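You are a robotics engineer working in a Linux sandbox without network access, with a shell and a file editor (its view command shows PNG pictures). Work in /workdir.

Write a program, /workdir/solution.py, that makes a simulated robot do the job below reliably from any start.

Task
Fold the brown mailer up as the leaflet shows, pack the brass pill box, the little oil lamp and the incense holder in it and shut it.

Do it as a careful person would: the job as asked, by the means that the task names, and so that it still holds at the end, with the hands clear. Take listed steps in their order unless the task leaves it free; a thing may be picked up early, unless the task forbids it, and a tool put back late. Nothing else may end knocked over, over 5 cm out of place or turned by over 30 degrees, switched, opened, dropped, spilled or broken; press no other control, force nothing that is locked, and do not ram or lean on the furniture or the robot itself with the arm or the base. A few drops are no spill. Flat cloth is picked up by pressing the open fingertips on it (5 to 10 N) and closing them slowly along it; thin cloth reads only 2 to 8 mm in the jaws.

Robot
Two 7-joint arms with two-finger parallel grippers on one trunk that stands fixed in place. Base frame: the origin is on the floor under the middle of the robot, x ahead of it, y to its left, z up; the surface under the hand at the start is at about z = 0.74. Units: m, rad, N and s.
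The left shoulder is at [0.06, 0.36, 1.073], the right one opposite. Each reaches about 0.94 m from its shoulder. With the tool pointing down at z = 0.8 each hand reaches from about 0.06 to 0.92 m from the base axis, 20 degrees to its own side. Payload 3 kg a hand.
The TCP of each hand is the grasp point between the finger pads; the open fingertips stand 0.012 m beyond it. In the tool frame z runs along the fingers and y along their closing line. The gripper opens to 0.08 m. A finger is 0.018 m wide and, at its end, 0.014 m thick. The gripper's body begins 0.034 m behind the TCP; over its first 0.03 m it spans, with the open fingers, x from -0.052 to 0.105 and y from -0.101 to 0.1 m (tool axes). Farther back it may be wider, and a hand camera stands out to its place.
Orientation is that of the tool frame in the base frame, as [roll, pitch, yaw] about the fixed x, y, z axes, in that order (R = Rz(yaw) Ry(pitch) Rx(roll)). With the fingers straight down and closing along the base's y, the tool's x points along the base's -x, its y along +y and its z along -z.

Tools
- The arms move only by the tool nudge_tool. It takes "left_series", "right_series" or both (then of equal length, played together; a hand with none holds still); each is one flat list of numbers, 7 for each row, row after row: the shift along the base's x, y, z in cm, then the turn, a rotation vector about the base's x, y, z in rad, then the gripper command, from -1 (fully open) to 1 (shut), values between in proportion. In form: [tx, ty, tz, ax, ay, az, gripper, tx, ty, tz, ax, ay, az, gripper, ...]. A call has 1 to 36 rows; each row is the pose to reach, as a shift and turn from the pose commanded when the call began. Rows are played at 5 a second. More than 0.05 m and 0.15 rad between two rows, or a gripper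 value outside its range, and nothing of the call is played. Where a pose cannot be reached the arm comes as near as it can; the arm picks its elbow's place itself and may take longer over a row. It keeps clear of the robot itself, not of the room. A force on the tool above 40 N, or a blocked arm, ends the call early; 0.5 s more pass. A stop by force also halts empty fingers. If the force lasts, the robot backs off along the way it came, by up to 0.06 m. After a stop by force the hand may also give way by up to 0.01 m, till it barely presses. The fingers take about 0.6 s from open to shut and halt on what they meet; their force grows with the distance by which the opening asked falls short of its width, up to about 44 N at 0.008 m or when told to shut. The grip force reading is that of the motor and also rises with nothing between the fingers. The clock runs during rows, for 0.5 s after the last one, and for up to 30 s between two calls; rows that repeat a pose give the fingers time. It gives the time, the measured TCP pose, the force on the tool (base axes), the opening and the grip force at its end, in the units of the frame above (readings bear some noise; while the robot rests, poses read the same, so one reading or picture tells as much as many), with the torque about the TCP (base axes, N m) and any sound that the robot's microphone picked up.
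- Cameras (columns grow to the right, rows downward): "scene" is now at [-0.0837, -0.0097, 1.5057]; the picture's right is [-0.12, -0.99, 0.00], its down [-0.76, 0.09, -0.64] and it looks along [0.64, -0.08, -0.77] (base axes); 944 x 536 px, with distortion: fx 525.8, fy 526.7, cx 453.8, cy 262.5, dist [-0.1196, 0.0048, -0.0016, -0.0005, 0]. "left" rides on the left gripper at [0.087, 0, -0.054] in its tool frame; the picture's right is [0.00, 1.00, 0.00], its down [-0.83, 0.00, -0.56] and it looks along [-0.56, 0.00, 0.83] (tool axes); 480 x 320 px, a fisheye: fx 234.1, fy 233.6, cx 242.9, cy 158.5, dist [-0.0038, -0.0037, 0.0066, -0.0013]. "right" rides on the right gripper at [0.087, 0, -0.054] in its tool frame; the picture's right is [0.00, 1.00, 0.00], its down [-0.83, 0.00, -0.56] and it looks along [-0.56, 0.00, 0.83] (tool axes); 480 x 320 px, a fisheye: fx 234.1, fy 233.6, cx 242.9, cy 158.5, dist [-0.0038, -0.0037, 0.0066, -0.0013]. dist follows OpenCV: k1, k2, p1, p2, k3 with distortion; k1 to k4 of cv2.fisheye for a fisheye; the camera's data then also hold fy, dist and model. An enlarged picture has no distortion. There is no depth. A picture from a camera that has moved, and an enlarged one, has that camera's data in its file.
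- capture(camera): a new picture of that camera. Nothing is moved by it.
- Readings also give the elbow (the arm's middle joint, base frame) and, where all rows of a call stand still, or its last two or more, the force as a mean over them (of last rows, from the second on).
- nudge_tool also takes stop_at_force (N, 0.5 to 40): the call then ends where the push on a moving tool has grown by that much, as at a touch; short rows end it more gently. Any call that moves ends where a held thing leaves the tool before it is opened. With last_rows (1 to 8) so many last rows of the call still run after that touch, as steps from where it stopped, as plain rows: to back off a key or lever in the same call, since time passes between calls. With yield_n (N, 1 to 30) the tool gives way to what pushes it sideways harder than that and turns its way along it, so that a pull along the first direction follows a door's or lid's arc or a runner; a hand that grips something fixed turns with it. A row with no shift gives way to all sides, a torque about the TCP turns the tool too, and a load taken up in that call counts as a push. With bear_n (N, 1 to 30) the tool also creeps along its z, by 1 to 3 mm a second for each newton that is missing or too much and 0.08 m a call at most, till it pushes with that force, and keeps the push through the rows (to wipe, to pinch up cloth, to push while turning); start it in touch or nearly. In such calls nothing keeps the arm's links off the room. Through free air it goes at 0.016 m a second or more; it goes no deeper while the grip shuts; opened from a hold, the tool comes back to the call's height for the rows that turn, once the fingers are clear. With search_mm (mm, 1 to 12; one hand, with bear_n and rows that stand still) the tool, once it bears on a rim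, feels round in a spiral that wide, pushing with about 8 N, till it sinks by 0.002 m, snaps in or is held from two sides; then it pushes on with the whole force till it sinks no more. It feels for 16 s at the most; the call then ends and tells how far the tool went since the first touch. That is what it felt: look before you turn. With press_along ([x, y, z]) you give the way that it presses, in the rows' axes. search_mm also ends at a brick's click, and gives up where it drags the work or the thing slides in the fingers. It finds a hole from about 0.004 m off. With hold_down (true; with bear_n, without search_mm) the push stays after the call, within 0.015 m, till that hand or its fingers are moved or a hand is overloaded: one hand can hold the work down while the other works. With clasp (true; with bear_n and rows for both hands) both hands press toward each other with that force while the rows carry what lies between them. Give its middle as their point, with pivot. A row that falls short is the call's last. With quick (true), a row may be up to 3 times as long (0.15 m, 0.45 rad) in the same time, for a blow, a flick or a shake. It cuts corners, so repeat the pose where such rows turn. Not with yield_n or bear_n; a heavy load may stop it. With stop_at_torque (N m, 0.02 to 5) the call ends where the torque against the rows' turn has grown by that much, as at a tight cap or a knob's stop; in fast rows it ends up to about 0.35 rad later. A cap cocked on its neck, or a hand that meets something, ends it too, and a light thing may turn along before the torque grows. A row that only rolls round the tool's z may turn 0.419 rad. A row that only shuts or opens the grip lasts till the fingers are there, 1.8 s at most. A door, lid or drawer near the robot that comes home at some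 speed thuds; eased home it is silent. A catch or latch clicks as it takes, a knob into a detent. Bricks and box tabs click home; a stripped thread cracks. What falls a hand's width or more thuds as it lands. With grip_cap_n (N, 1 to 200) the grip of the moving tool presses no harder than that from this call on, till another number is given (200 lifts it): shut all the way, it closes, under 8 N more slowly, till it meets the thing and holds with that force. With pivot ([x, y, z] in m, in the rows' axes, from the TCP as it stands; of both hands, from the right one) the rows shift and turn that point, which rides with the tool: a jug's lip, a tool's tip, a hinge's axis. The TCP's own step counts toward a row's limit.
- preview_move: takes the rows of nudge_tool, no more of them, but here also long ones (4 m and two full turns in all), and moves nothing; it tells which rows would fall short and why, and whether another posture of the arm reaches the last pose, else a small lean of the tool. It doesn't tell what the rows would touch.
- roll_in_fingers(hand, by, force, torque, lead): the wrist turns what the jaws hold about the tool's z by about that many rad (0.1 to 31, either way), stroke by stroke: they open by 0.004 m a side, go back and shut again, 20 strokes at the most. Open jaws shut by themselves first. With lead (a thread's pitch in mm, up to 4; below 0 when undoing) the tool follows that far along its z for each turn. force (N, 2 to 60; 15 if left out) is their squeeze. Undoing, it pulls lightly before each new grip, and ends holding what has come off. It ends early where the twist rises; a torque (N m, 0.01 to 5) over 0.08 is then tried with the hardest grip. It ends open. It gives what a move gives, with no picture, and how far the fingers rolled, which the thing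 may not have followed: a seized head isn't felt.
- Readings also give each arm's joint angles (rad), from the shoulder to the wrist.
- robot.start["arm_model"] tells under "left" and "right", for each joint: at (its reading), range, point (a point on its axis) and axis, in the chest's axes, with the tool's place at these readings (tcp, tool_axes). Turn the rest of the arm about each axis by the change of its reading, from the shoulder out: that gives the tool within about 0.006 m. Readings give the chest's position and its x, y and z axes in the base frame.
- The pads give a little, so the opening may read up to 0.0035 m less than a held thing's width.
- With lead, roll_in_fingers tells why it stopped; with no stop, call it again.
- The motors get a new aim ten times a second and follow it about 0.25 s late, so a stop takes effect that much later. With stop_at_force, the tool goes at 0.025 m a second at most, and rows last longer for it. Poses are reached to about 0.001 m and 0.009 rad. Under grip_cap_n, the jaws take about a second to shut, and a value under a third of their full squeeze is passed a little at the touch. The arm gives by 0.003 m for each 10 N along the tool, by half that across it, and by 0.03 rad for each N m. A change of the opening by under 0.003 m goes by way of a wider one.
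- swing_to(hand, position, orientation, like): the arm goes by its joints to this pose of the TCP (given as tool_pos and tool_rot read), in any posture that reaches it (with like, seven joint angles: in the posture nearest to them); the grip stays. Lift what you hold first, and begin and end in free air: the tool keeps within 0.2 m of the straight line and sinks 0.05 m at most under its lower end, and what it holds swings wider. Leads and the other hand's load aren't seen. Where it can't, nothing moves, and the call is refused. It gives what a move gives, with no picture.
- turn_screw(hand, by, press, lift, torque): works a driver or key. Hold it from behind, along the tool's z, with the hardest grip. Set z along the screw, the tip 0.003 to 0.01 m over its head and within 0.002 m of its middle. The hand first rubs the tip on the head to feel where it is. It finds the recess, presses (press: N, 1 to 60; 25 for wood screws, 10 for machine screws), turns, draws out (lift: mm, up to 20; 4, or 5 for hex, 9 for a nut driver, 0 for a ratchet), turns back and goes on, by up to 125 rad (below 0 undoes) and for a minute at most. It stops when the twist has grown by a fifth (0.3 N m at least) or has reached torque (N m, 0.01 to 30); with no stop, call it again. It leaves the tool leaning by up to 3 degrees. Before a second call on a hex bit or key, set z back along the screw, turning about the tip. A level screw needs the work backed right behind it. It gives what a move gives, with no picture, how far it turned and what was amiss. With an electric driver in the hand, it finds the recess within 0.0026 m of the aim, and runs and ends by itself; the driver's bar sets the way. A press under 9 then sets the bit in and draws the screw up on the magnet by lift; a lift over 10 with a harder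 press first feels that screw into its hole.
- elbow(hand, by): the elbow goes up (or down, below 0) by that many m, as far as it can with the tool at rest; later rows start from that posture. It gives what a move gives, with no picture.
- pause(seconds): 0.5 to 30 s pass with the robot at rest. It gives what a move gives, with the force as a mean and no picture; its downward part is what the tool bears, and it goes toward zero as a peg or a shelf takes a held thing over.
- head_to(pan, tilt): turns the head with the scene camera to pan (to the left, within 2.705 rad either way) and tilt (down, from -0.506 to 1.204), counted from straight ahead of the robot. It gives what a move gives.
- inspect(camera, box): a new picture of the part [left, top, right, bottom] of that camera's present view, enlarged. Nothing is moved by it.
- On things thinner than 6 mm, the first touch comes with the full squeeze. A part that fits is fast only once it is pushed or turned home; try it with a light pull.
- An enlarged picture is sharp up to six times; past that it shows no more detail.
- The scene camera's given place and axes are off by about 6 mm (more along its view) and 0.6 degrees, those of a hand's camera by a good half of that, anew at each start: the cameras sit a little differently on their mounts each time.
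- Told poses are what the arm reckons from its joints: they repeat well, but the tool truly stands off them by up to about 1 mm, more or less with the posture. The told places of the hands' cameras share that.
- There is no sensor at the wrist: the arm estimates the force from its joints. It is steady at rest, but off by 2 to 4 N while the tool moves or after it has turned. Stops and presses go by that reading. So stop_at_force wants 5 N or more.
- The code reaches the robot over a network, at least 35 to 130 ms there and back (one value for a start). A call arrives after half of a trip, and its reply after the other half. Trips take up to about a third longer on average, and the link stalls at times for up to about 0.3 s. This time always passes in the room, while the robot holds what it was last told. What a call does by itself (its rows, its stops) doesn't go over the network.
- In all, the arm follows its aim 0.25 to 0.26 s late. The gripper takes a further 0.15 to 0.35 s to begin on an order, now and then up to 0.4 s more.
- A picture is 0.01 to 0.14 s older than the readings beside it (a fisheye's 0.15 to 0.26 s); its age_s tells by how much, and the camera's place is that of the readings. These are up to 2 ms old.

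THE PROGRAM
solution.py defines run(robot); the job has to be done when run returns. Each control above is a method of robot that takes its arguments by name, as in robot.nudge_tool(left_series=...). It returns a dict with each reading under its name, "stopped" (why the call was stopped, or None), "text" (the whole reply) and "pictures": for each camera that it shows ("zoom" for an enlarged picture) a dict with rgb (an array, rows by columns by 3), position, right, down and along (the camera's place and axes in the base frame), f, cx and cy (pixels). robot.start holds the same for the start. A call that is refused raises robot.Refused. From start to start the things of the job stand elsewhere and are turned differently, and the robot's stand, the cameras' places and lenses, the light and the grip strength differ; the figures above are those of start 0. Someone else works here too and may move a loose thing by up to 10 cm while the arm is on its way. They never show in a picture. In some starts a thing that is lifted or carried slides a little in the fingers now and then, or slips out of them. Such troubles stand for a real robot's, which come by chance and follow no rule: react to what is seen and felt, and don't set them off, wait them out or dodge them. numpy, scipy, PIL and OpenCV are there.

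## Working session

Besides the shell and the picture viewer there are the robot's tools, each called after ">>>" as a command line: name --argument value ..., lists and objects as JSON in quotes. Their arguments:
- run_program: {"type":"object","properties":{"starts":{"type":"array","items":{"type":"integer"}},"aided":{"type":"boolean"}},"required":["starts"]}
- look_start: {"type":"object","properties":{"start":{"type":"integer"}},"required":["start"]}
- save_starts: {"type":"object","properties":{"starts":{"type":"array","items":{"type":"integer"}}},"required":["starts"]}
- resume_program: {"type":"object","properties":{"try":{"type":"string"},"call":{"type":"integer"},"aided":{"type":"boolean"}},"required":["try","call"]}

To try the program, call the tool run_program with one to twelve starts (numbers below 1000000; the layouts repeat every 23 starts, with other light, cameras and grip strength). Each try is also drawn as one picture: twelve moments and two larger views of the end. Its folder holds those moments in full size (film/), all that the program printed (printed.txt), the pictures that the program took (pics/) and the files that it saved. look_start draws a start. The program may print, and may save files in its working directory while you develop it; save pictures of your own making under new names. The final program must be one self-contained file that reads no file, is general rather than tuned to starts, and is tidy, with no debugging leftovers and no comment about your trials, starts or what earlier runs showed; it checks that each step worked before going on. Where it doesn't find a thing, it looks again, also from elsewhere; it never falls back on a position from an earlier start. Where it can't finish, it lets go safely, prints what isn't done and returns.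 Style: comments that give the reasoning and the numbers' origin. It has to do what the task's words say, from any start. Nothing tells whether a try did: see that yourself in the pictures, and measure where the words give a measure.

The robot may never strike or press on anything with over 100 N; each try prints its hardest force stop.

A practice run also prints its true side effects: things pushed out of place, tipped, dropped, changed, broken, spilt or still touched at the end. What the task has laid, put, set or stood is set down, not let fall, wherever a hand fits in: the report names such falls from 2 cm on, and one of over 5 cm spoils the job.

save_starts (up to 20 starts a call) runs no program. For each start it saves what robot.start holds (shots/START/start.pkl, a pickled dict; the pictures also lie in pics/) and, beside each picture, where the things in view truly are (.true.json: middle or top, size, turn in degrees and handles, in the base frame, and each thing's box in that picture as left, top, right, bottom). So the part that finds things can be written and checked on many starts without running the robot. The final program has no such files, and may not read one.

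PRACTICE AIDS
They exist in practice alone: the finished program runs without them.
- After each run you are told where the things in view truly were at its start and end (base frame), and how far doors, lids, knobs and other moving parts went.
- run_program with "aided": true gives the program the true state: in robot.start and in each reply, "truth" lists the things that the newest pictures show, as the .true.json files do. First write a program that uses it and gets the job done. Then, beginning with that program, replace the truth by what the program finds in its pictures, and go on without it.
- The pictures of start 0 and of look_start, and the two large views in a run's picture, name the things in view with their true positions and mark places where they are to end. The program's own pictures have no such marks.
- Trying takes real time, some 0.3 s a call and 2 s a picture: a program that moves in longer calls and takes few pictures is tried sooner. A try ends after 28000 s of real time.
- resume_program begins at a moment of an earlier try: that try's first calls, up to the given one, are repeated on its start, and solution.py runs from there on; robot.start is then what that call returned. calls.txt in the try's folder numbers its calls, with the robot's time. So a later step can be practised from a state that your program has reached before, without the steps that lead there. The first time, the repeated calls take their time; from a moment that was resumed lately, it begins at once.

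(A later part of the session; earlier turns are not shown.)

```bash
cd /workdir/dev; cat c_fold.py d_pack.py z_run.py mk.sh
```

```text
# The blank, measured in pictures and by touch. Box frame: origin on the table under the middle
# of the floor, u from the front wall to the lid, v to the left.
CARD = 0.003
HALF_DEPTH, HALF_WIDTH, WALL = 0.0565, 0.0983, 0.063
EAR_HINGE, EAR_EDGE = 0.095, 0.148
PANEL_EDGE, WING_EDGE = 0.23, 0.142
OVERFOLD = 142         # a crease springs back by two fifths of its fold and binds near 140 degrees
SETTING_ROWS = 36      # a crease takes its set in some 7 s
CLEAR = 0.13           # height of a hand that passes over the walls


class Job(Senses):
    def go(self, paths, **options):
        """Move along {side: way points} in the box frame."""
        box = self.box
        why = self.play({side: [(None if p is None else box.to_base(p), None if R is None else box.axes @ R, w)
                                for p, R, w in path] for side, path in paths.items()}, **options)
        if why and "stop_at_force" not in options:
            raise Failed(why)
        return why

    def at(self, side):
        """Commanded TCP in the box frame."""
        return self.box.from_base(self.goal[side][0])

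    def over(self, side, p, R, width, height=CLEAR):
        """Way points that lift a hand, take it over p and turn it there."""
        here = self.at(side)
        return [(np.array([*here[:2], max(here[2], height)]), None, None), (np.array([*p[:2], height]), R, width)]

    def press(self, side, u, v, R, width, depth, height=CLEAR):
        """Hold the card down with the fingertips; the arm's give turns depth into some 3 N per mm."""
        p = standing(R, width, u, v, CARD)
        self.go({side: self.over(side, p, R, width, height) + [(p + 0.004 * UP, R, width), STAY]})
        self.go({side: [(p - depth * UP, R, width), STAY]}, step=0.002)
        self.pressing.add(side)

    def let_go(self, side, lift=0.02, width=None):
        self.pressing.discard(side)
        self.go({side: [(self.at(side), None, width), (self.at(side) + lift * UP, None, None)]}, step=0.01)

    def align(self, target):
        """Slide the flat blank to the target frame. A shut hand in each of two opposite corners
        between an ear and a side panel holds it in every direction without any friction."""
        front = RIGHT if self.box.yaw > 0 else LEFT     # this front corner is well on the table
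        axes = {side: aim(side, 180) for side in HAND}

        def corner(side, gap, z):
            sign = -1 if side == front else 1
            return np.array([sign * (HALF_DEPTH + FINGER_WIDTH / 2 + gap),
                             side * (EAR_EDGE + FINGER_THICK + gap - 0.001), TIP + z])
        self.go({s: self.over(s, corner(s, 0.02, 0), axes[s], SHUT) + [(corner(s, 0.02, 0.005), None, None), STAY]
                 for s in HAND})
        self.go({s: [(corner(s, 0.02, 0.0003), None, None), STAY, (corner(s, 0, 0.0003), None, None)]
                 for s in HAND}, step=0.005)
        start, paths = self.box, {s: [] for s in HAND}
        for t in np.linspace(0, 1, 11)[1:]:
            frame = Frame(*(a + t * (b - a) for a, b in ((start.x, target.x), (start.y, target.y), (start.yaw, target.yaw))))
            for s in HAND:
                paths[s].append((start.from_base(frame.to_base(corner(s, 0, 0.0003))), turn("z", frame.yaw - start.yaw) @ axes[s], None))
        self.go({s: paths[s] + [STAY] for s in HAND}, step=0.01)
        self.box = target
        self.go({s: [(corner(s, 0.005, 0.002), None, None), (corner(s, 0.005, 0.03), None, None)] for s in HAND}, step=0.01)

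    def fold_front_wall(self):
        """The wall's edge overhangs the table. The right hand comes up under it, leaning so that
        the edge rests on the fingers' slope, and carries it over while the left holds the floor."""
        holder, width = aim(LEFT, 0, back=18), 0.06

        def pusher(angle):
            R = aim(RIGHT, 180, back=-35)
            along = np.array([-np.cos(np.radians(angle)), 0, np.sin(np.radians(angle))])
            outward = np.array([-along[2], 0, along[0]])
            edge = np.array([-HALF_DEPTH, 0, CARD / 2]) + WALL * along + CARD / 2 * outward
            # Up to 55 degrees the edge lies 12 mm up the fingers; then their tips push the wall's face.
            inward = R[:, 2] if angle < 55 else -along
            return edge + 0.012 * inward - R @ [-FINGER_WIDTH / 2, 0, TIP], R, width
        self.go({RIGHT: self.over(RIGHT, [-0.16, -0.2], aim(RIGHT, 180, back=-35), width)})
        self.press(LEFT, 0.02, 0, holder, width, 0.005)
        p, R, _ = pusher(0)
        self.go({RIGHT: [(p + [-0.03, 0, 0.1], R, width), (p + [-0.03, 0, -0.022], R, width), (p + [0, 0, -0.022], R, width)]})
        self.go({RIGHT: [pusher(a) for a in range(0, 100, 5)]}, step=0.006)
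        self.go({RIGHT: [pusher(a) for a in np.arange(100, 157, 4)] + [STAY] * SETTING_ROWS}, step=0.006)
        self.log('over')
        self.go({RIGHT: [pusher(a) for a in np.arange(150, 60, -8)]})
        self.log('rest')

        self.pressing.clear()
        self.go({s: [(self.at(s) + [0 if s == LEFT else -0.02, 0, 0.02], None, None)] for s in HAND})

    def pinch_front_wall(self, side, v, out=0):
        """Take the front wall between the fingers; this stands it upright and draws the blank in line."""
        R, p = aim(side, 90, out=out), np.array([-HALF_DEPTH, v, 0.05])
        self.go({side: self.over(side, p - [0.008, 0, 0], R, 0.06) + [(p - [0.008, 0, 0], R, 0.06), STAY]})
        self.go({side: [(p, R, 0.015), STAY, (p, R, SHUT), STAY, STAY, STAY]})
        self.log('pinched')
        return p, R

    @staticmethod
    def rolled(p, R, side, angle):
        """The way point at which a hand that pinches at (p, R) has rolled the blank up on its edge of this side."""
        edge, roll = np.array([0, side * PANEL_EDGE, 0]), turn("u", -side * angle)
        return edge + roll @ (p - edge), roll @ R, SHUT

    def fold_back_wall(self):
        """The left hand tips the blank up by its front wall, so that the right hand can reach
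        under the lid's wing from the side and, as a level peg, carry lid and back wall over."""
        R_peg = aim(RIGHT, 270, out=80)

        def peg(angle, v=-0.107):
            reach = np.interp(angle, [50, 100], [0.136, 0.122])
            along = np.array([np.cos(np.radians(angle)), 0, np.sin(np.radians(angle))])
            outward = np.array([along[2], 0, -along[0]])
            half = abs(outward[0]) * FINGER_THICK + abs(outward[2]) * FINGER_WIDTH / 2
            tips = np.array([HALF_DEPTH, v, CARD / 2]) + reach * along + (half + CARD / 2) * outward
            return tips - TIP * R_peg[:, 2], R_peg, SHUT
        R_hook = aim(RIGHT, 270, out=45)
        hook = standing(R_hook, SHUT, 0.187, -WING_EDGE + 0.01, 0.002)
        self.go({RIGHT: self.over(RIGHT, [0.0, -0.3], aim(RIGHT, 180), SHUT, 0.16) + [(hook + [0, -0.04, 0.1], R_hook, SHUT)]})
        p, R = self.pinch_front_wall(LEFT, 0.03)
        self.go({LEFT: [self.rolled(p, R, LEFT, 8), STAY]}, step=0.01)
        self.go({RIGHT: [(hook + [0, -0.04, 0], None, None), (hook, None, None), STAY]})
        self.go({RIGHT: [peg(30), STAY], LEFT: [(p, R, SHUT)]}, step=0.008); self.log('peg')
        self.go({LEFT: [(None, None, 0.05), STAY, STAY]})
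        self.press(LEFT, -0.012, 0, aim(LEFT, 180, back=-10), 0.06, 0.005); self.log('held')
        self.go({RIGHT: [peg(a) for a in range(35, 101, 5)] + [STAY] * 20}); self.log('100')
        self.go({RIGHT: [peg(a) for a in range(95, 44, -5)]})
        self.let_go(LEFT)
        self.press(LEFT, 0, 0.195, aim(LEFT, 90, out=18), 0.074, 0.008); self.log('held')
        self.go({RIGHT: [peg(a) for a in range(50, 101, 5)]}); self.log('100')
        self.go({RIGHT: [peg(a) for a in range(105, 131, 5)]}); self.log('130')
        self.go({RIGHT: [peg(a) for a in range(134, 143, 4)] + [STAY] * SETTING_ROWS}); self.log('over')
        self.go({RIGHT: [peg(a) for a in range(140, 64, -5)] + [peg(65, -0.2)]}); self.log('rest')
        self.let_go(LEFT)

    def hold_front_wall(self, side, v=0.07):
        """Pinch the front wall near this side, leaning out to leave the other hand room."""
        p, R = self.pinch_front_wall(side, side * v, out=30)
        self.go({side: [(p - 0.001 * UP, R, SHUT)]})
        self.pressing.add(side)
        return p, R

    def release_front_wall(self, side):
        self.pressing.discard(side)
        here = self.at(side)
        self.go({side: [(None, None, 0.045), STAY, STAY, (here + [0, side * 0.03, 0.05], None, None), (here + [-0.03, side * 0.2, 0.12], None, None)]})

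    def fold_ears(self, side):
        """Swing both ears of this side far into the box, each with one finger of the open hand."""
        def finger(end, R, toward, angle, radius, back=0.0):
            """The finger that lies toward the given direction, against the outside of the front
            (end -1) or back (1) ear at this angle."""
            a = np.radians(angle)
            along, outward = np.array([-end * np.sin(a), side * np.cos(a), 0]), np.array([end * np.cos(a), side * np.sin(a), 0])
            corners = np.array([[x * FINGER_WIDTH / 2, y * FINGER_THICK / 2, 0] for x in (-1, 1) for y in (-1, 1)]) @ R.T
            tip = np.array([end * HALF_DEPTH + back, side * EAR_HINGE, 0.041]) + radius * along + (CARD / 2 - (corners @ outward).min()) * outward
            return tip - R @ [0, np.sign(R[:, 1] @ toward) * (OPEN + FINGER_THICK) / 2, TIP], R, OPEN

        def front(angle):
            return finger(-1, aim(side, 180), [0, -side, 0], angle, 0.036)

        def back(angle):
            # The lid's wing overhangs this ear, so the hand leans out and passes beside the wing.
            return finger(1, aim(side, 270, back=-8, out=60), [1, 0, 0], angle, 0.045, np.interp(angle, [0, 90], [0.012, 0.004]))

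        start = front(-45)
        self.go({side: self.over(side, *start) + [start]})
        self.go({side: [front(a) for a in range(-40, 141, 10)] + [STAY] * SETTING_ROWS}); self.log('fe')
        self.go({side: [front(a) for a in range(130, 59, -10)]})

        p, R, _ = start = back(-15)
        outside = p + [0, side * 0.045, 0]
        self.go({side: self.over(side, outside - [0.06, -side * 0.03, 0], R, OPEN, 0.11) + [(outside, R, None), start]}); self.log('be start')
        self.go({side: [back(a) for a in range(-10, 51, 10)]}); self.log('be50')
        self.go({side: [back(a) for a in range(60, 91, 10)]}); self.log('be90')
        self.go({side: [back(a) for a in range(100, 131, 10)] + [STAY] * SETTING_ROWS}); self.log('be')
        self.go({side: [back(a) for a in range(120, 59, -10)]})
        self.go({side: [(self.at(side) + [0, side * 0.06, 0.06], None, None)]}); self.log('be rest')

    def raise_side_wall(self, side, grip, pivot):
        """The other hand, which pinches at grip, rolls the blank about the line v = pivot, so that
        this one gets under the side panel and stands it up."""
        R = turn("z", side * 12) @ aim(side, 270, out=45)

        def hook(angle):
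            a = np.radians(angle)
            along, outward = np.array([0, side * np.cos(a), np.sin(a)]), np.array([0, side * np.sin(a), -np.cos(a)])
            edge = np.array([-0.01, side * HALF_WIDTH, CARD / 2]) + (PANEL_EDGE - HALF_WIDTH) * along + CARD / 2 * outward
            return edge + 0.015 * (R[:, 2] if angle < 45 else -along) - R @ [FINGER_WIDTH / 2, 0, TIP], R, SHUT
        p, _, _ = hook(11)
        outside = p + [0, side * 0.035, 0]
        roll, edge = turn("u", side * np.degrees(0.04 / (PANEL_EDGE + abs(pivot)))), np.array([0, pivot, 0])
        self.go({side: self.over(side, outside, R, SHUT) + [(outside, R, SHUT)],
                 -side: [(edge + roll @ (grip[0] - edge), roll @ grip[1], SHUT)]}); self.log('rolled')
        self.go({side: [hook(11), STAY]}, step=0.01)
        self.go({-side: [(grip[0] - 0.001 * UP, grip[1], SHUT)], side: [hook(20)]}, step=0.005); self.log('hooked')
        self.go({side: [hook(a) for a in range(25, 61, 5)]}); self.log('60')
        self.go({side: [hook(a) for a in range(65, 96, 5)] + [STAY] * 25}); self.log('95')
        self.go({side: [hook(a) for a in range(90, 44, -9)] + [(hook(45)[0] + [0, side * 0.04, 0.02], None, None)]}); self.log('rest')

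    def lock_side_wall(self, side):
        """One finger rolls the inner wall over and down; then both pinch the double wall."""
        R = aim(side, 180, back=-10)

        def fingers(pad, z, width=0.036):
            """The inner finger's pad at |v| = pad, its tip at this height."""
            return np.array([0, side * (pad + width / 2), z]) - TIP * R[:, 2], R, width
        start = fingers(0.225, 0.075)
        self.go({side: self.over(side, *start, height=0.14) + [start]})
        self.go({side: [fingers(0.17, 0.085), fingers(0.125, 0.1)]}, step=0.008); self.log('up')
        self.go({side: [fingers(0.09, 0.098), fingers(0.078, 0.092), STAY]}, step=0.006); self.log('55')
        self.pressing.add(side)
        self.release_front_wall(-side); self.log('released')
        R_prop = aim(-side, 90, out=30)
        prop = lambda angle: (np.array([HALF_DEPTH + 0.21 * np.cos(np.radians(angle)) + 0.017, -side * 0.055, 0.208 * np.sin(np.radians(angle))]) - TIP * R_prop[:, 2], R_prop, SHUT)
        outside = prop(58)[0] - [0, side * 0.14, 0]
        self.go({-side: [(outside - [0.2, 0, 0], R_prop, SHUT), (outside, None, None), prop(58)]}); self.log('behind')
        self.go({-side: [prop(a) for a in range(65, 96, 5)] + [STAY]}, step=0.01); self.log('propped')
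        self.go({side: [fingers(0.071, 0.081), fingers(0.068, 0.067), fingers(0.068, 0.03)]}, step=0.005); self.log('135')
        self.go({side: [fingers(0.078, 0.032, 0.024), STAY, fingers(0.085, 0.032, 0.016), STAY, STAY, fingers(0.095, 0.032, SHUT)] + [STAY] * 4}, step=0.005); self.log('pinch')
        self.go({side: [STAY] * 4 + [fingers(0.095, 0.016, SHUT)] + [STAY] * 5}, step=0.002, grip_cap_n=5); self.log('pressed')
        self.go({-side: [prop(75), (outside, None, None)]}, grip_cap_n=200)
        self.pressing.clear()
        self.go({side: [fingers(0.095, 0.026, SHUT), (None, None, 0.035), STAY, STAY, (self.at(side) + 0.08 * UP, None, None), (self.at(side) + [0, side * 0.15, 0.12], None, None)]}); self.log('free'); self.snap()

    def pick(self, side, spot, heading, height, lean):
        R = turn("z", heading) @ aim(side, 180, back=-lean)
        p = np.array([*spot, height]) - TIP * R[:, 2]
        self.go({side: self.over(side, p, R, OPEN) + [(p + 0.03 * UP, R, OPEN), (p, R, OPEN), STAY]})
        self.go({side: [(p, R, SHUT)] + [STAY] * 6}, grip_cap_n=25); self.log('gripped')
        self.go({side: [(p + 0.02 * UP, R, SHUT)] + [STAY] * 4}, step=0.01); self.log('lifted'); print(self.force(side))

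    def put_in(self, side, spot, lean):
        R = aim(side, 180, back=-lean)
        at = lambda u, v, z: (np.array([u, v, z]) - TIP * R[:, 2], R, SHUT)
        low = self.at(side)[2] - TIP
        self.go({side: [at(-0.01, side * 0.28, low + 0.03), at(-0.01, side * 0.25, 0.105), at(-0.01, spot[1], 0.105)]}); self.log('above')
        self.go({side: [at(*spot, 0.06), at(*spot, 0.021), STAY]}, step=0.01); self.log('down')
        w = self.width(side) + 0.007
        self.go({side: [(None, None, w), STAY, STAY, STAY]}, grip_cap_n=200)
        self.go({side: [(at(*spot, 0.08)[0], None, None), (at(-0.02, side * 0.28, 0.12)[0], None, None)]}, step=0.02); self.log('out')

    def hold_flap(self, side):
        R, p = aim(side, 90, out=30), np.array([HALF_DEPTH, side * 0.05, 0.222])
        outside = p + [0, side * 0.06, 0.06]
        self.go({side: self.over(side, outside + [-0.05, side * 0.12, 0], R, 0.06, outside[2]) + [(outside, R, 0.06), (p, R, 0.06)]})
        self.go({side: [(p, R, 0.015), STAY, (p, R, SHUT), STAY, STAY, STAY, (p - 0.001 * UP, R, SHUT)]}); self.log('flap held')
        self.pressing.add(side)
        return p, R

    def release_flap(self, side):
        self.pressing.discard(side)
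        away = self.at(side) - 0.07 * self.box.axes.T @ self.goal[side][1][:, 2]
        self.go({side: [(None, None, 0.04), STAY, STAY, (away, None, None), (away + [-0.03, side * 0.14, 0], None, None)]})

    def fold_wing(self, side):
        def peg(angle):
            R = turn("z", side * np.interp(angle, [30, 155], [0, 55])) @ aim(side, 270, out=75)
            a = np.radians(angle)
            along, outward = np.array([-np.sin(a), side * np.cos(a), 0]), np.array([np.cos(a), side * np.sin(a), 0])
            corners = tip_corners(R, SHUT)
            middle = corners.mean(0)
            tip = np.array([HALF_DEPTH, side * 0.088, 0.13]) + 0.04 * along + (CARD / 2 - ((corners - middle) @ outward).min()) * outward
            return tip - middle, R, SHUT
        p, R, _ = start = peg(-20)
        outside = p + [0, side * 0.05, 0]
        self.go({side: self.over(side, outside + [-0.05, side * 0.08, 0], R, SHUT, 0.15) + [(outside, R, SHUT), start]})
        self.go({side: [peg(a) for a in range(-10, 51, 10)]}); self.log('w50')
        self.go({side: [peg(a) for a in range(60, 111, 10)]}); self.log('w110')
        self.go({side: [peg(a) for a in range(118, 159, 8)] + [STAY] * SETTING_ROWS}); self.log('w')
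        self.go({side: [peg(a) for a in range(150, 69, -10)]})
        self.go({side: [(self.at(side) + [0, side * 0.12, 0.03], None, None)]}); self.log('w rest')

    def back_stop(self, side):
        R = aim(side, 0, back=40)
        p = np.array([HALF_DEPTH + CARD / 2 + 0.009, 0, 0.045]) - TIP * R[:, 2]
        self.go({side: [(np.array([0.05, side * 0.3, 0.15]), aim(side, 90), OPEN), (p + [0.04, side * 0.25, 0.06], R, OPEN), (p + [0.03, 0, 0.02], R, OPEN), (p, R, OPEN)]}); self.log('backstop')

    def fold_flap(self, side, grip):
        def bent(angle):
            lid = -10 * angle / 95
            Q = turn("v", -(lid + angle))
            hinge = np.array([HALF_DEPTH, 0, 0.0642]) + turn("v", -lid) @ [0, 0, 0.1098]
            return hinge + Q @ (grip[0] - [HALF_DEPTH, 0, 0.174]), Q @ grip[1], SHUT
        self.go({side: [bent(a) for a in range(5, 51, 5)]}); self.log('f50')
        self.go({side: [bent(a) for a in range(55, 96, 5)] + [STAY] * 25}); self.log('f95')
        self.go({side: [bent(a) for a in range(90, 54, -5)]})
        self.release_flap(side); self.log('f rest')

    def tuck_in(self, side):
        def fingers(lid, flap, gap=0.0):
            R = aim(side, 0, back=-np.interp(lid + flap, [90, 170], [0, 50]))
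            Q = turn("v", -(lid + flap))
            point = np.array([HALF_DEPTH, 0, 0.0642]) + turn("v", -lid) @ [0, 0, 0.1098] + Q @ [CARD / 2 + gap, 0, 0.035]
            return point + abs(R[:, 0] @ Q[:, 0]) * FINGER_WIDTH / 2 * Q[:, 0] - TIP * R[:, 2], R, 0.05
        p, R, w = fingers(0, 50, 0.01)
        self.go({side: self.over(side, p + [-0.03, side * 0.2, 0], R, w, 0.27) + [(p + 0.05 * UP, R, w), (p, R, w)]})
        for leg in (((0, 57), (5, 70)), ((5, 70), (25, 85)), ((25, 85), (45, 110)), ((45, 110), (60, 110)), ((60, 110), (69, 107))):
            self.go({side: [fingers(*x) for x in np.linspace(*leg, 5)]}, step=0.006); self.log('tuck %s' % (leg[1],))
        self.go({side: [(self.at(side) + [-0.03, 0, 0.01], None, None)]}, step=0.006); self.log('let go'); self.snap()
        R = aim(side, 0, back=-15)
        top = lambda z: (standing(R, 0.05, -0.042, 0, z), R, 0.05)
        self.go({side: [(self.at(side) + [0, 0, 0.08], None, None), top(0.14)]})
        self.go({side: [top(0.075)]}, step=0.008); self.log('75')
        self.go({side: [top(0.064), STAY, STAY]}, step=0.003); self.log('64')
        self.go({side: [top(0.12)] + [STAY] * 10}, step=0.01); self.log('up')


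def run(robot):
    j = Job(robot); j.box = Frame(0.543, 0, 0)
    j.go({RIGHT: j.over(RIGHT, [0, -0.3], aim(RIGHT, 180), OPEN, 0.2)})
    for side, xy, heading, height, lean, spot in ((RIGHT, (0.791, -0.204), 0, 0.014, 0, (-0.023, 0)), (RIGHT, (0.58, -0.299), 38, 0.014, 8, (0.006, -0.036)), (LEFT, (0.748, 0.362), 0, 0.0125, 8, (0.006, 0.036))):
        if xy[0] > 0.7: j.go({side: j.over(side, [0.1, side * 0.3], aim(side, 180), OPEN)})
        j.pick(side, j.box.from_base([*xy, 0])[:2], heading, height, lean)
        if xy[0] > 0.7: j.go({side: [(np.array([j.at(side)[0], side * 0.36, j.at(side)[2] + 0.03]), None, None)]})
        j.put_in(side, spot, lean)
    j.snap()
    j.hold_flap(RIGHT); j.fold_wing(LEFT); j.release_flap(RIGHT)
    grip = j.hold_flap(LEFT); j.fold_wing(RIGHT)
    j.back_stop(RIGHT); j.fold_flap(LEFT, grip); j.tuck_in(LEFT)
#!/bin/bash
cd /workdir/dev; cat "$@" > /workdir/solution.py
```

```bash
cd /workdir; ls runs | tail -5; cat runs/038_start9/printed.txt; ls runs/038_start9 runs/038_start9/film; cat dev/mont.py
```

```text
034_start9
035_start9
036_start9
037_start5
038_start9
gripped | l e0,-0,0 F-1,-1,2 w35 r e1,-0,3 F-2,-2,1 w19 | box 0,0,1 y0 t0 lbe=90 lfe=90 liw=98 low=90 lwt=82 riw=91 row=90 rwt=88
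Traceback (most recent call last):
  File "solution.py", line 489, in run
    j.pick(side, j.box.from_base([*xy, 0])[:2], heading, height, lean)
    ~~~~~~^^^^^^^^^^^^^^^^^^^^^^^^^^^^^^^^^^^^^^^^^^^^^^^^^^^^^^^^^^^^
  File "solution.py", line 406, in pick
    self.go({side: [(p + 0.02 * UP, R, SHUT)] + [STAY] * 4}, step=0.01); self.log('lifted'); print(self.force(side))
    ~~~~~~~^^^^^^^^^^^^^^^^^^^^^^^^^^^^^^^^^^^^^^^^^^^^^^^^^^^^^^^^^^^^
  File "solution.py", line 194, in go
    raise Failed(why)
<run_path>.Failed: stopped in row 4 (right hand): the held thing left the tool; the commanded pose is now the measured one
runs/038_start9:
calls.txt
film
film.png
printed.txt
solution.py

runs/038_start9/film:
00_290s.png
01_290s.png
02_305s.png
03_305s.png
04_325s.png
05_325s.png
06_343s.png
07_343s.png
08_363s.png
09_363s.png
10_380s.png
11_380s.png
import sys,glob,cv2,numpy as np
# mont.py run [cols] [width] [filter...]  -> pics/m.png
run=glob.glob(f'/workdir/runs/{sys.argv[1]}*')[0]; cols=int(sys.argv[2]) if len(sys.argv)>2 else 3; W=int(sys.argv[3]) if len(sys.argv)>3 else 600
flt=sys.argv[4:]
fs=sorted(glob.glob(run+'/pics/*.png'))
if flt==['film']: fs=sorted(glob.glob(run+'/film/*.png'))
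elif flt: fs=[f for f in fs if any(x in f.split('/')[-1] for x in flt)]
else: fs=[f for f in fs if '/000_' not in f]
H=int(W*536/944); ims=[]
for f in fs:
    im=cv2.imread(f); s=min(W/im.shape[1],H/im.shape[0]); im=cv2.resize(im,None,fx=s,fy=s,interpolation=cv2.INTER_AREA if s<1 else cv2.INTER_CUBIC)
    c=np.zeros((H,W,3),np.uint8); c[:im.shape[0],:im.shape[1]]=im[:H,:W]
    cv2.putText(c,f.split('/')[-1][:-4],(4,16),0,0.55,(0,255,255),2); ims.append(c)
while len(ims)%cols: ims.append(np.zeros((H,W,3),np.uint8))
cv2.imwrite('/workdir/pics/m.png',np.vstack([np.hstack(ims[i:i+cols]) for i in range(0,len(ims),cols)])); print(len(fs))
```

View /workdir/start0/pics/000_scene.png

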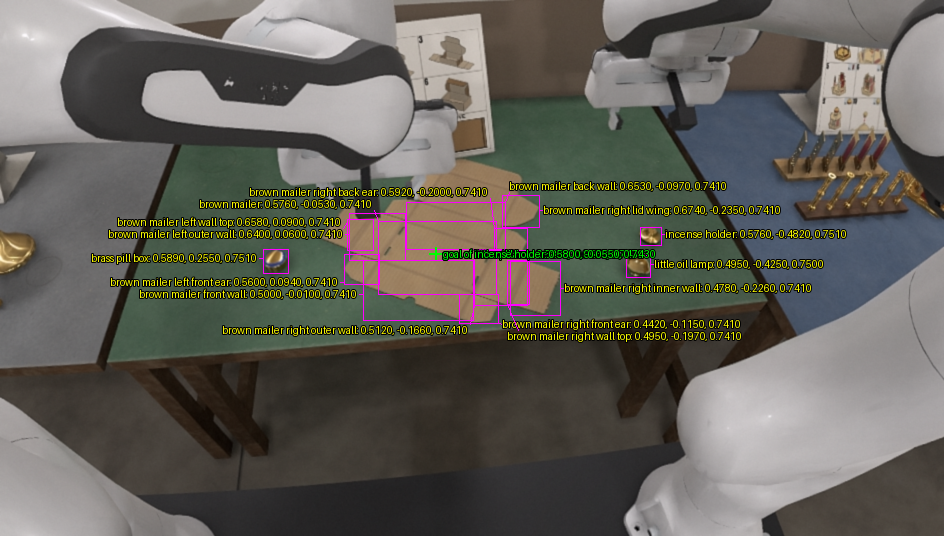

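```bash
cd /workdir/dev; sed -i 's/(RIGHT, (0.791, -0.204), 0, 0.014, 0/(RIGHT, (0.791, -0.204), 0, 0.003, 0/' z_run.py; ./mk.sh a_core.py b_truth.py c_fold.py d_pack.py z_run.py
```

```text
(no output)
```

>>> resume_program --try "036_start9" --call 109 --aided true

```text
start 9: the program crashed; ended at 468 s after 34 calls; force stops 0; side effects: mailer flap is still touched; mailer left dust is still touched; picture: runs/039_start9/film.png
truly, at the start (base frame, m): brown mailer middle [0.574, 0.016, 0.741], turned -95.0 degrees; brass pill box middle [0.748, 0.362, 0.751], turned 105.0 degrees; brown mailer inside top [0.578, 0.016, 0.743], turned -95.0 degrees; little oil lamp middle [0.58, -0.299, 0.75], turned 128.0 degrees; incense holder middle [0.791, -0.204, 0.751], turned 92.0 degrees; brown mailer right inner wall middle [0.557, -0.182, 0.741], turned to 0.0 degrees (shut 90.0, open 0.0); brown mailer left inner wall middle [0.592, 0.215, 0.741], turned to 0.0 degrees (shut 90.0, open 0.0); brown mailer right wall top middle [0.56, -0.148, 0.741], turned to 0.0 degrees (shut 90.0, open 0.0); brown mailer left wall top middle [0.589, 0.181, 0.741], turned to 0.0 degrees (shut 90.0, open 0.0); brown mailer right back ear middle [0.65, -0.111, 0.741], turned to 0.0 degrees (shut 90.0, open 0.0); brown mailer right outer wall middle [0.563, -0.113, 0.741], turned to -0.0 degrees (shut 90.0, open 0.0); brown mailer left outer wall middle [0.586, 0.146, 0.741], turned to -0.0 degrees (shut 90.0, open 0.0); brown mailer left back ear middle [0.671, 0.128, 0.741], turned to 0.0 degrees (shut 90.0, open 0.0); brown mailer right lid wing middle [0.739, -0.109, 0.741], turned to 0.0 degrees (shut 90.0, open 0.0); brown mailer left front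 ear middle [0.498, 0.143, 0.741], turned to -0.0 degrees (shut 90.0, open 0.0); brown mailer right front ear middle [0.477, -0.096, 0.741], turned to -0.0 degrees (shut 90.0, open 0.0)
truly, at the end (base frame, m): brown mailer middle [0.542, -0.001, 0.741], turned -89.0 degrees; brass pill box middle [0.548, 0.034, 0.754], turned 105.0 degrees; brown mailer inside top [0.546, -0.001, 0.743], turned -89.0 degrees; little oil lamp middle [0.549, -0.037, 0.753], turned 90.0 degrees; incense holder middle [0.52, -0.001, 0.754], turned 97.0 degrees; brown mailer left lid wing middle [0.574, 0.085, 0.86], turned to 93.8 degrees (shut 90.0, open 0.0); brown mailer tuck flap middle [0.599, -0.001, 0.942], turned to 0.4 degrees (shut 90.0, open 0.0); brown mailer left wall top middle [0.541, 0.094, 0.805], turned to 83.0 degrees (shut 90.0, open 0.0); brown mailer left inner wall middle [0.541, 0.09, 0.774], turned to 96.3 degrees (shut 90.0, open 0.0); brown mailer left outer wall middle [0.541, 0.097, 0.773], turned to 89.6 degrees (shut 90.0, open 0.0); brown mailer left front ear middle [0.509, 0.093, 0.772], turned to 89.5 degrees (shut 90.0, open 0.0); brown mailer lid middle [0.598, -0.001, 0.859], turned to -1.1 degrees (shut 90.0, open 0.0); brown mailer right lid wing middle [0.598, -0.111, 0.86], turned to 4.7 degrees (shut 90.0, open 0.0); brown mailer back wall middle [0.598, -0.001, 0.773], turned to 90.6 degrees (shut 90.0, open 0.0); brown mailer front wall middle [0.486, -0.002, 0.773], turned to 89.9 degrees (shut 90.0, open 0.0); brown mailer right wall top middle [0.543, -0.097, 0.805], turned to 88.3 degrees (shut 90.0, open 0.0)
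truly, parts that move: brown mailer right inner wall turns from 90 (shut) to 0 (open) degrees: 0 at the start, 0 to 91.1 on the way, 91 at the end; brown mailer left inner wall turns from 90 (shut) to 0 (open) degrees: 0 at the start, 0 to 97.7 on the way, 96.3 at the end; brown mailer right wall top turns from 90 (shut) to 0 (open) degrees: 0 at the start, 0 to 88.3 on the way, 88.3 at the end; brown mailer left wall top turns from 90 (shut) to 0 (open) degrees: 0 at the start, 0 to 83 on the way, 83 at the end; brown mailer right back ear turns from 90 (shut) to 0 (open) degrees: 0 at the start, 0 to 0 on the way, 0 at the end; brown mailer right outer wall turns from 90 (shut) to 0 (open) degrees: -0 at the start, -0 to 89.6 on the way, 89.6 at the end; brown mailer left outer wall turns from 90 (shut) to 0 (open) degrees: -0 at the start, -0 to 89.6 on the way, 89.6 at the end; brown mailer left back ear turns from 90 (shut) to 0 (open) degrees: 0 at the start, 0 to 0 on the way, 0 at the end
5 r e-0,-1,-1 F-1,-0,-1 w39 | box 0,0,1 y0 t0 bw=91 fw=90 lfe=90 liw=98 low=90 lwt=82 riw=91 row=90 rwt=88
out | l e0,0,-0 F-2,-0,1 w35 r e-0,0,0 F-1,-0,-1 w46 | box 0,0,1 y0 t0 lfe=90 liw=98 low=90 lwt=82 riw=91 rlw=5 row=90 rwt=88
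gripped | l e0,-0,-0 F-0,-1,-0 w35 r e-0,-0,0 F-1,-1,0 w41 | box 0,0,1 y0 t0 lfe=90 liw=98 low=90 lwt=82 riw=91 rlw=5 row=90 rwt=88
lifted | l e0,-0,-0 F-1,-1,-0 w35 r e0,0,-0 F-2,0,-2 w41 | box 0,0,1 y0 t0 lfe=90 liw=98 low=90 lwt=82 riw=91 rlw=5 row=90 rwt=88
[-2.  0. -2.]
above | l e0,-0,0 F-0,-2,0 w35 r e-0,-0,-1 F0,-1,-0 w41 | box 0,0,1 y0 t0 bw=91 fw=90 liw=98 lwt=82 riw=91 rlw=5 row=90 rwt=88
down | l e0,-0,0 F-0,-1,0 w35 r e-0,0,1 F-2,0,2 w41 | box 0,0,1 y0 t0 bw=91 fw=90 lfe=90 liw=98 low=90 lwt=82 riw=91 rlw=5 row=90 rwt=88
out | l e0,0,-0 F0,-0,2 w35 r e-1,-1,-0 F-1,0,-1 w48 | box 0,0,1 y0 t0 lfe=90 liw=98 low=90 lwt=82 riw=91 rlw=5 row=90 rwt=88
gripped | l e0,0,-1 F-2,-1,-0 w43 r e-0,0,-0 F-1,-2,-2 w48 | box 0,0,1 y0 t0 bw=91 fw=90 low=90 lwt=82 riw=91 rlw=5 row=90 rwt=88
lifted | l e0,-0,-1 F-1,-0,-2 w43 r e-0,0,-0 F-1,-2,-2 w48 | box 0,0,1 y0 t0 bw=91 fw=90 low=90 lwt=82 riw=91 rlw=5 row=90 rwt=88
[-1. -0. -2.]
above | l e-0,-0,-1 F-2,-1,1 w43 r e-0,0,-0 F-2,-0,0 w48 | box 0,0,1 y0 t0 bw=91 fw=90 lfe=90 liw=98 low=90 lwt=82 riw=91 rwt=88
down | l e0,-1,1 F0,-1,4 w43 r e-0,-0,-0 F-1,1,-1 w48 | box 0,0,1 y0 t0 bw=91 fw=90 lfe=90 liw=96 low=90 lwt=83 riw=91 row=90 rwt=88
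out | l e0,-1,-0 F0,-2,-0 w50 r e-0,-0,-0 F-1,1,-1 w48 | box 0,0,1 y0 t0 lfe=90 liw=96 low=90 lwt=83 riw=91 rlw=5 row=90 rwt=88
flap held | l e0,-0,-0 F-1,-3,1 w50 r e-0,0,1 F-3,0,4 w3 | box 0,0,1 y0 t0 bw=91 lfe=90 low=90 lwt=83 riw=91 rlw=5 row=90 rwt=88
w50 | l e0,0,-1 F3,-5,-0 w0 r e-1,1,1 F-6,1,5 w3 | box -2,-1,1 y2 t0 bw=91 fw=90 lfe=90 liw=96 llw=43 low=90 lwt=83 rlw=5 rwt=88
Traceback (most recent call last):
  File "solution.py", line 493, in run
    j.hold_flap(RIGHT); j.fold_wing(LEFT); j.release_flap(RIGHT)
                        ~~~~~~~~~~~^^^^^^
  File "solution.py", line 444, in fold_wing
    self.go({side: [peg(a) for a in range(60, 111, 10)]}); self.log('w110')
    ~~~~~~~^^^^^^^^^^^^^^^^^^^^^^^^^^^^^^^^^^^^^^^^^^^^^^
  File "solution.py", line 194, in go
    raise Failed(why)
<run_path>.Failed: a pose is out of reach
```

```bash
cd /workdir; tail -8 runs/039_start9/calls.txt | cut -c1-400; python dev/mont.py 039 2 700 zoom; cat dev/kin.py | head -70; cat dev/clear.py
```

```text
136 439.9 s capture
137 440.1 s inspect
138 446.4 s nudge_tool
139 449.0 s nudge_tool
140 455.1 s nudge_tool
141 457.5 s nudge_tool
142 465.4 s nudge_tool
143 467.9 s nudge_tool
1
import pickle, numpy as np
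from scipy.spatial.transform import Rotation as Rot
from scipy.optimize import least_squares
M=pickle.load(open('/workdir/shots/9/start.pkl','rb'))['arm_model']
CH=np.array([0,0,1.073])
def rod(a,t):
    K=np.array([[0,-a[2],a[1]],[a[2],0,-a[0]],[-a[1],a[0],0]]); return np.eye(3)+np.sin(t)*K+(1-np.cos(t))*K@K
def fk(h,q):
    m=M[h]; R=np.eye(3); t=np.zeros(3); pts=[]; axs=[]
    for a,p,q0,qi in zip(m['axis'],m['point'],m['at'],q):
        a=np.array(a)/np.linalg.norm(a); p=np.array(p)
        pts.append(R@p+t+CH); axs.append(R@a)
        Ri=rod(a,qi-q0); t=t+R@(p-Ri@p); R=R@Ri
    return R@np.array(m['tcp'])+t+CH, R@np.array(m['tool_axes']).T, np.array(pts), np.array(axs)
def ik(h,p,R,q0=None,iters=60):
    m=M[h]; lo,hi=np.array(m['range']).T; q=np.array(m['at'] if q0 is None else q0,float)
    for i in range(iters):
        P,Q,pts,axs=fk(h,q); e=np.r_[p-P,0.3*Rot.from_matrix(R@Q.T).as_rotvec()]
        if np.abs(e).max()<1e-4: break
        J=np.r_[np.cross(axs,P-pts).T,0.3*axs.T]; w=np.ones(7)
        for _ in range(3):
            Jw=J*w; dq=w*(Jw.T@np.linalg.solve(Jw@Jw.T+1e-4*np.eye(6),e))
            dq*=min(1,0.2/(np.abs(dq).max()+1e-9))
            bad=((q+dq>hi)&(dq>0))|((q+dq<lo)&(dq<0))
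            if not bad.any(): break
            w[bad]=0.0
        q=np.clip(q+dq*min(1,0.3/(np.abs(dq).max()+1e-9)),lo,hi)
    return q,np.abs(e).max(),np.minimum(q-lo,hi-q),pts
import sys; sys.path.insert(0,'/workdir/dev')
exec(open('/workdir/dev/lib0.py').read()); exec(open('/workdir/dev/lib1.py').read())
def parts(w):
    h=w/2; P={}
    for s,n in ((1,'+'),(-1,'-')):
        P['tip'+n]=((-.009,.009),sorted((s*h,s*(h+.0135))),(-.006,.012))
        P['shank'+n]=((-.009,.009),sorted((s*(h+.003),s*(h+.02))),(-.015,-.006))
        P['shank2'+n]=((-.01,.01),sorted((s*(h+.003),s*(h+.026))),(-.034,-.015))
    P['body']=((-.02,.02),(-.101,.101),(-.11,-.034)); P['block']=((-.053,-.02),(-.025,.025),(-.084,-.045))
    P['cam']=((.075,.114),(-.022,.022),(-.09,-.049)); P['brk']=((.02,.08),(-.015,.015),(-.11,-.07))
    P['wrist']=((-.045,.045),(-.045,.045),(-.2,-.11))
    return {k:np.array(v) for k,v in P.items()}
def surf(b,d=0.005):
    ax=[np.linspace(lo,hi,max(2,int((hi-lo)/d)+1)) for lo,hi in b]; G=np.stack(np.meshgrid(*ax,indexing='ij'),-1)
    m=np.zeros(G.shape[:3],bool); m[[0,-1]]=m[:,[0,-1]]=m[:,:,[0,-1]]=True; return G[m]
def sd(P,b):
    q=np.abs(P-b.mean(1))-(b[:,1]-b[:,0])/2
def fill(poly,d=0.003):
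    poly=np.array(poly); lo,hi=poly.min(0),poly.max(0)
    G=np.stack(np.meshgrid(np.arange(lo[0],hi[0],d),np.arange(lo[1],hi[1],d)),-1).reshape(-1,2); G=G[[cv2.pointPolygonTest(poly.astype(np.float32),(float(x),float(y)),False)>0 for x,y in G]]
    E=[a+(b-a)*t for a,b in zip(poly,np.roll(poly,-1,0)) for t in np.linspace(0,1,max(2,int(np.linalg.norm(b-a)/d)))]
    G=np.r_[G,E]; return np.c_[G,np.full(len(G),.0015)]
def rect(u0,u1,v0,v1): return [(u0,v0),(u1,v0),(u1,v1),(u0,v1)]
PAN={'floor':(None,None,None,fill(rect(-.0565,.0565,-.098,.098))),
 'fw':('floor',(-.0565,0),(0,1),fill(rect(-.1195,-.0565,-.095,.095))),
 'bw':('floor',(.0565,0),(0,-1),fill(rect(.0565,.1192,-.095,.095))),
 'lid':('bw',(.1192,0),(0,-1),fill(rect(.1192,.229,-.088,.088))),
 'tf':('lid',(.229,0),(0,-1),fill([(.229,-.083),(.272,-.083),(.288,-.067),(.288,.067),(.272,.083),(.229,.083)]))}
for s,n in ((1,'l'),(-1,'r')):
    M=lambda p:[(u,s*v) for u,v in p]
    for k,e,w in ((-1,'fe','fw'),(1,'be','bw')):
        PAN[n+e]=(w,(0,s*.095),(s,0),fill(M([(k*.06,.095),(k*.06,.148),(k*.102,.148),(k*.116,.125),(k*.117,.095)])))
    PAN[n+'ow']=('floor',(0,s*.0983),(s,0),fill(M(rect(-.058,.058,.0983,.1614))))
    PAN[n+'wt']=(n+'ow',(0,s*.1614),(s,0),fill(M(rect(-.055,.055,.1614,.1681))))
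    PAN[n+'iw']=(n+'wt',(0,s*.1681),(s,0),fill(M([(-.0545,.1681),(.0545,.1681),(.052,.231),(-.052,.231)])))
    PAN[n+'w']=('lid',(0,s*.088),(s,0),fill(M([(.122,.088),(.125,.101),(.135,.116),(.15,.13),(.17,.142),(.205,.142),(.224,.088)])))
def blank(**a):
    T={}; out={}
    for n,(par,piv,ax,pts) in PAN.items():
        if par is None: R,t=np.eye(3),np.zeros(3)
        else:
            Q=rv(np.array([*ax,0])*rad(a.get(n,0))); c=np.array([*piv,.0015]); R0,t0=T[par]; R,t=R0@Q,t0+R0@(c-Q@c)
        T[n]=(R,t); out[n]=pts@R.T+t
    return out
def check(hand,B=None,other=None,lim=0.012,skip=()):
    p,R,w=hand; res=[]
    for k,b in parts(w).items():
        if k.startswith(skip) and skip: continue
        S=surf(b)@R.T+p; res.append((S[:,2].min(),k,'table'))
        for n,P in (B or {}).items(): res.append((sd((P-p)@R,b).min()-.0015,k,n))
        if other:
            for k2,b2 in parts(other[2]).items(): res.append((sd((S-other[0])@other[1],b2).min(),k,'o.'+k2))
    return ' '.join('%s/%s=%.0f'%(k,n,d*1000) for d,k,n in sorted(res) if d<lim)
```

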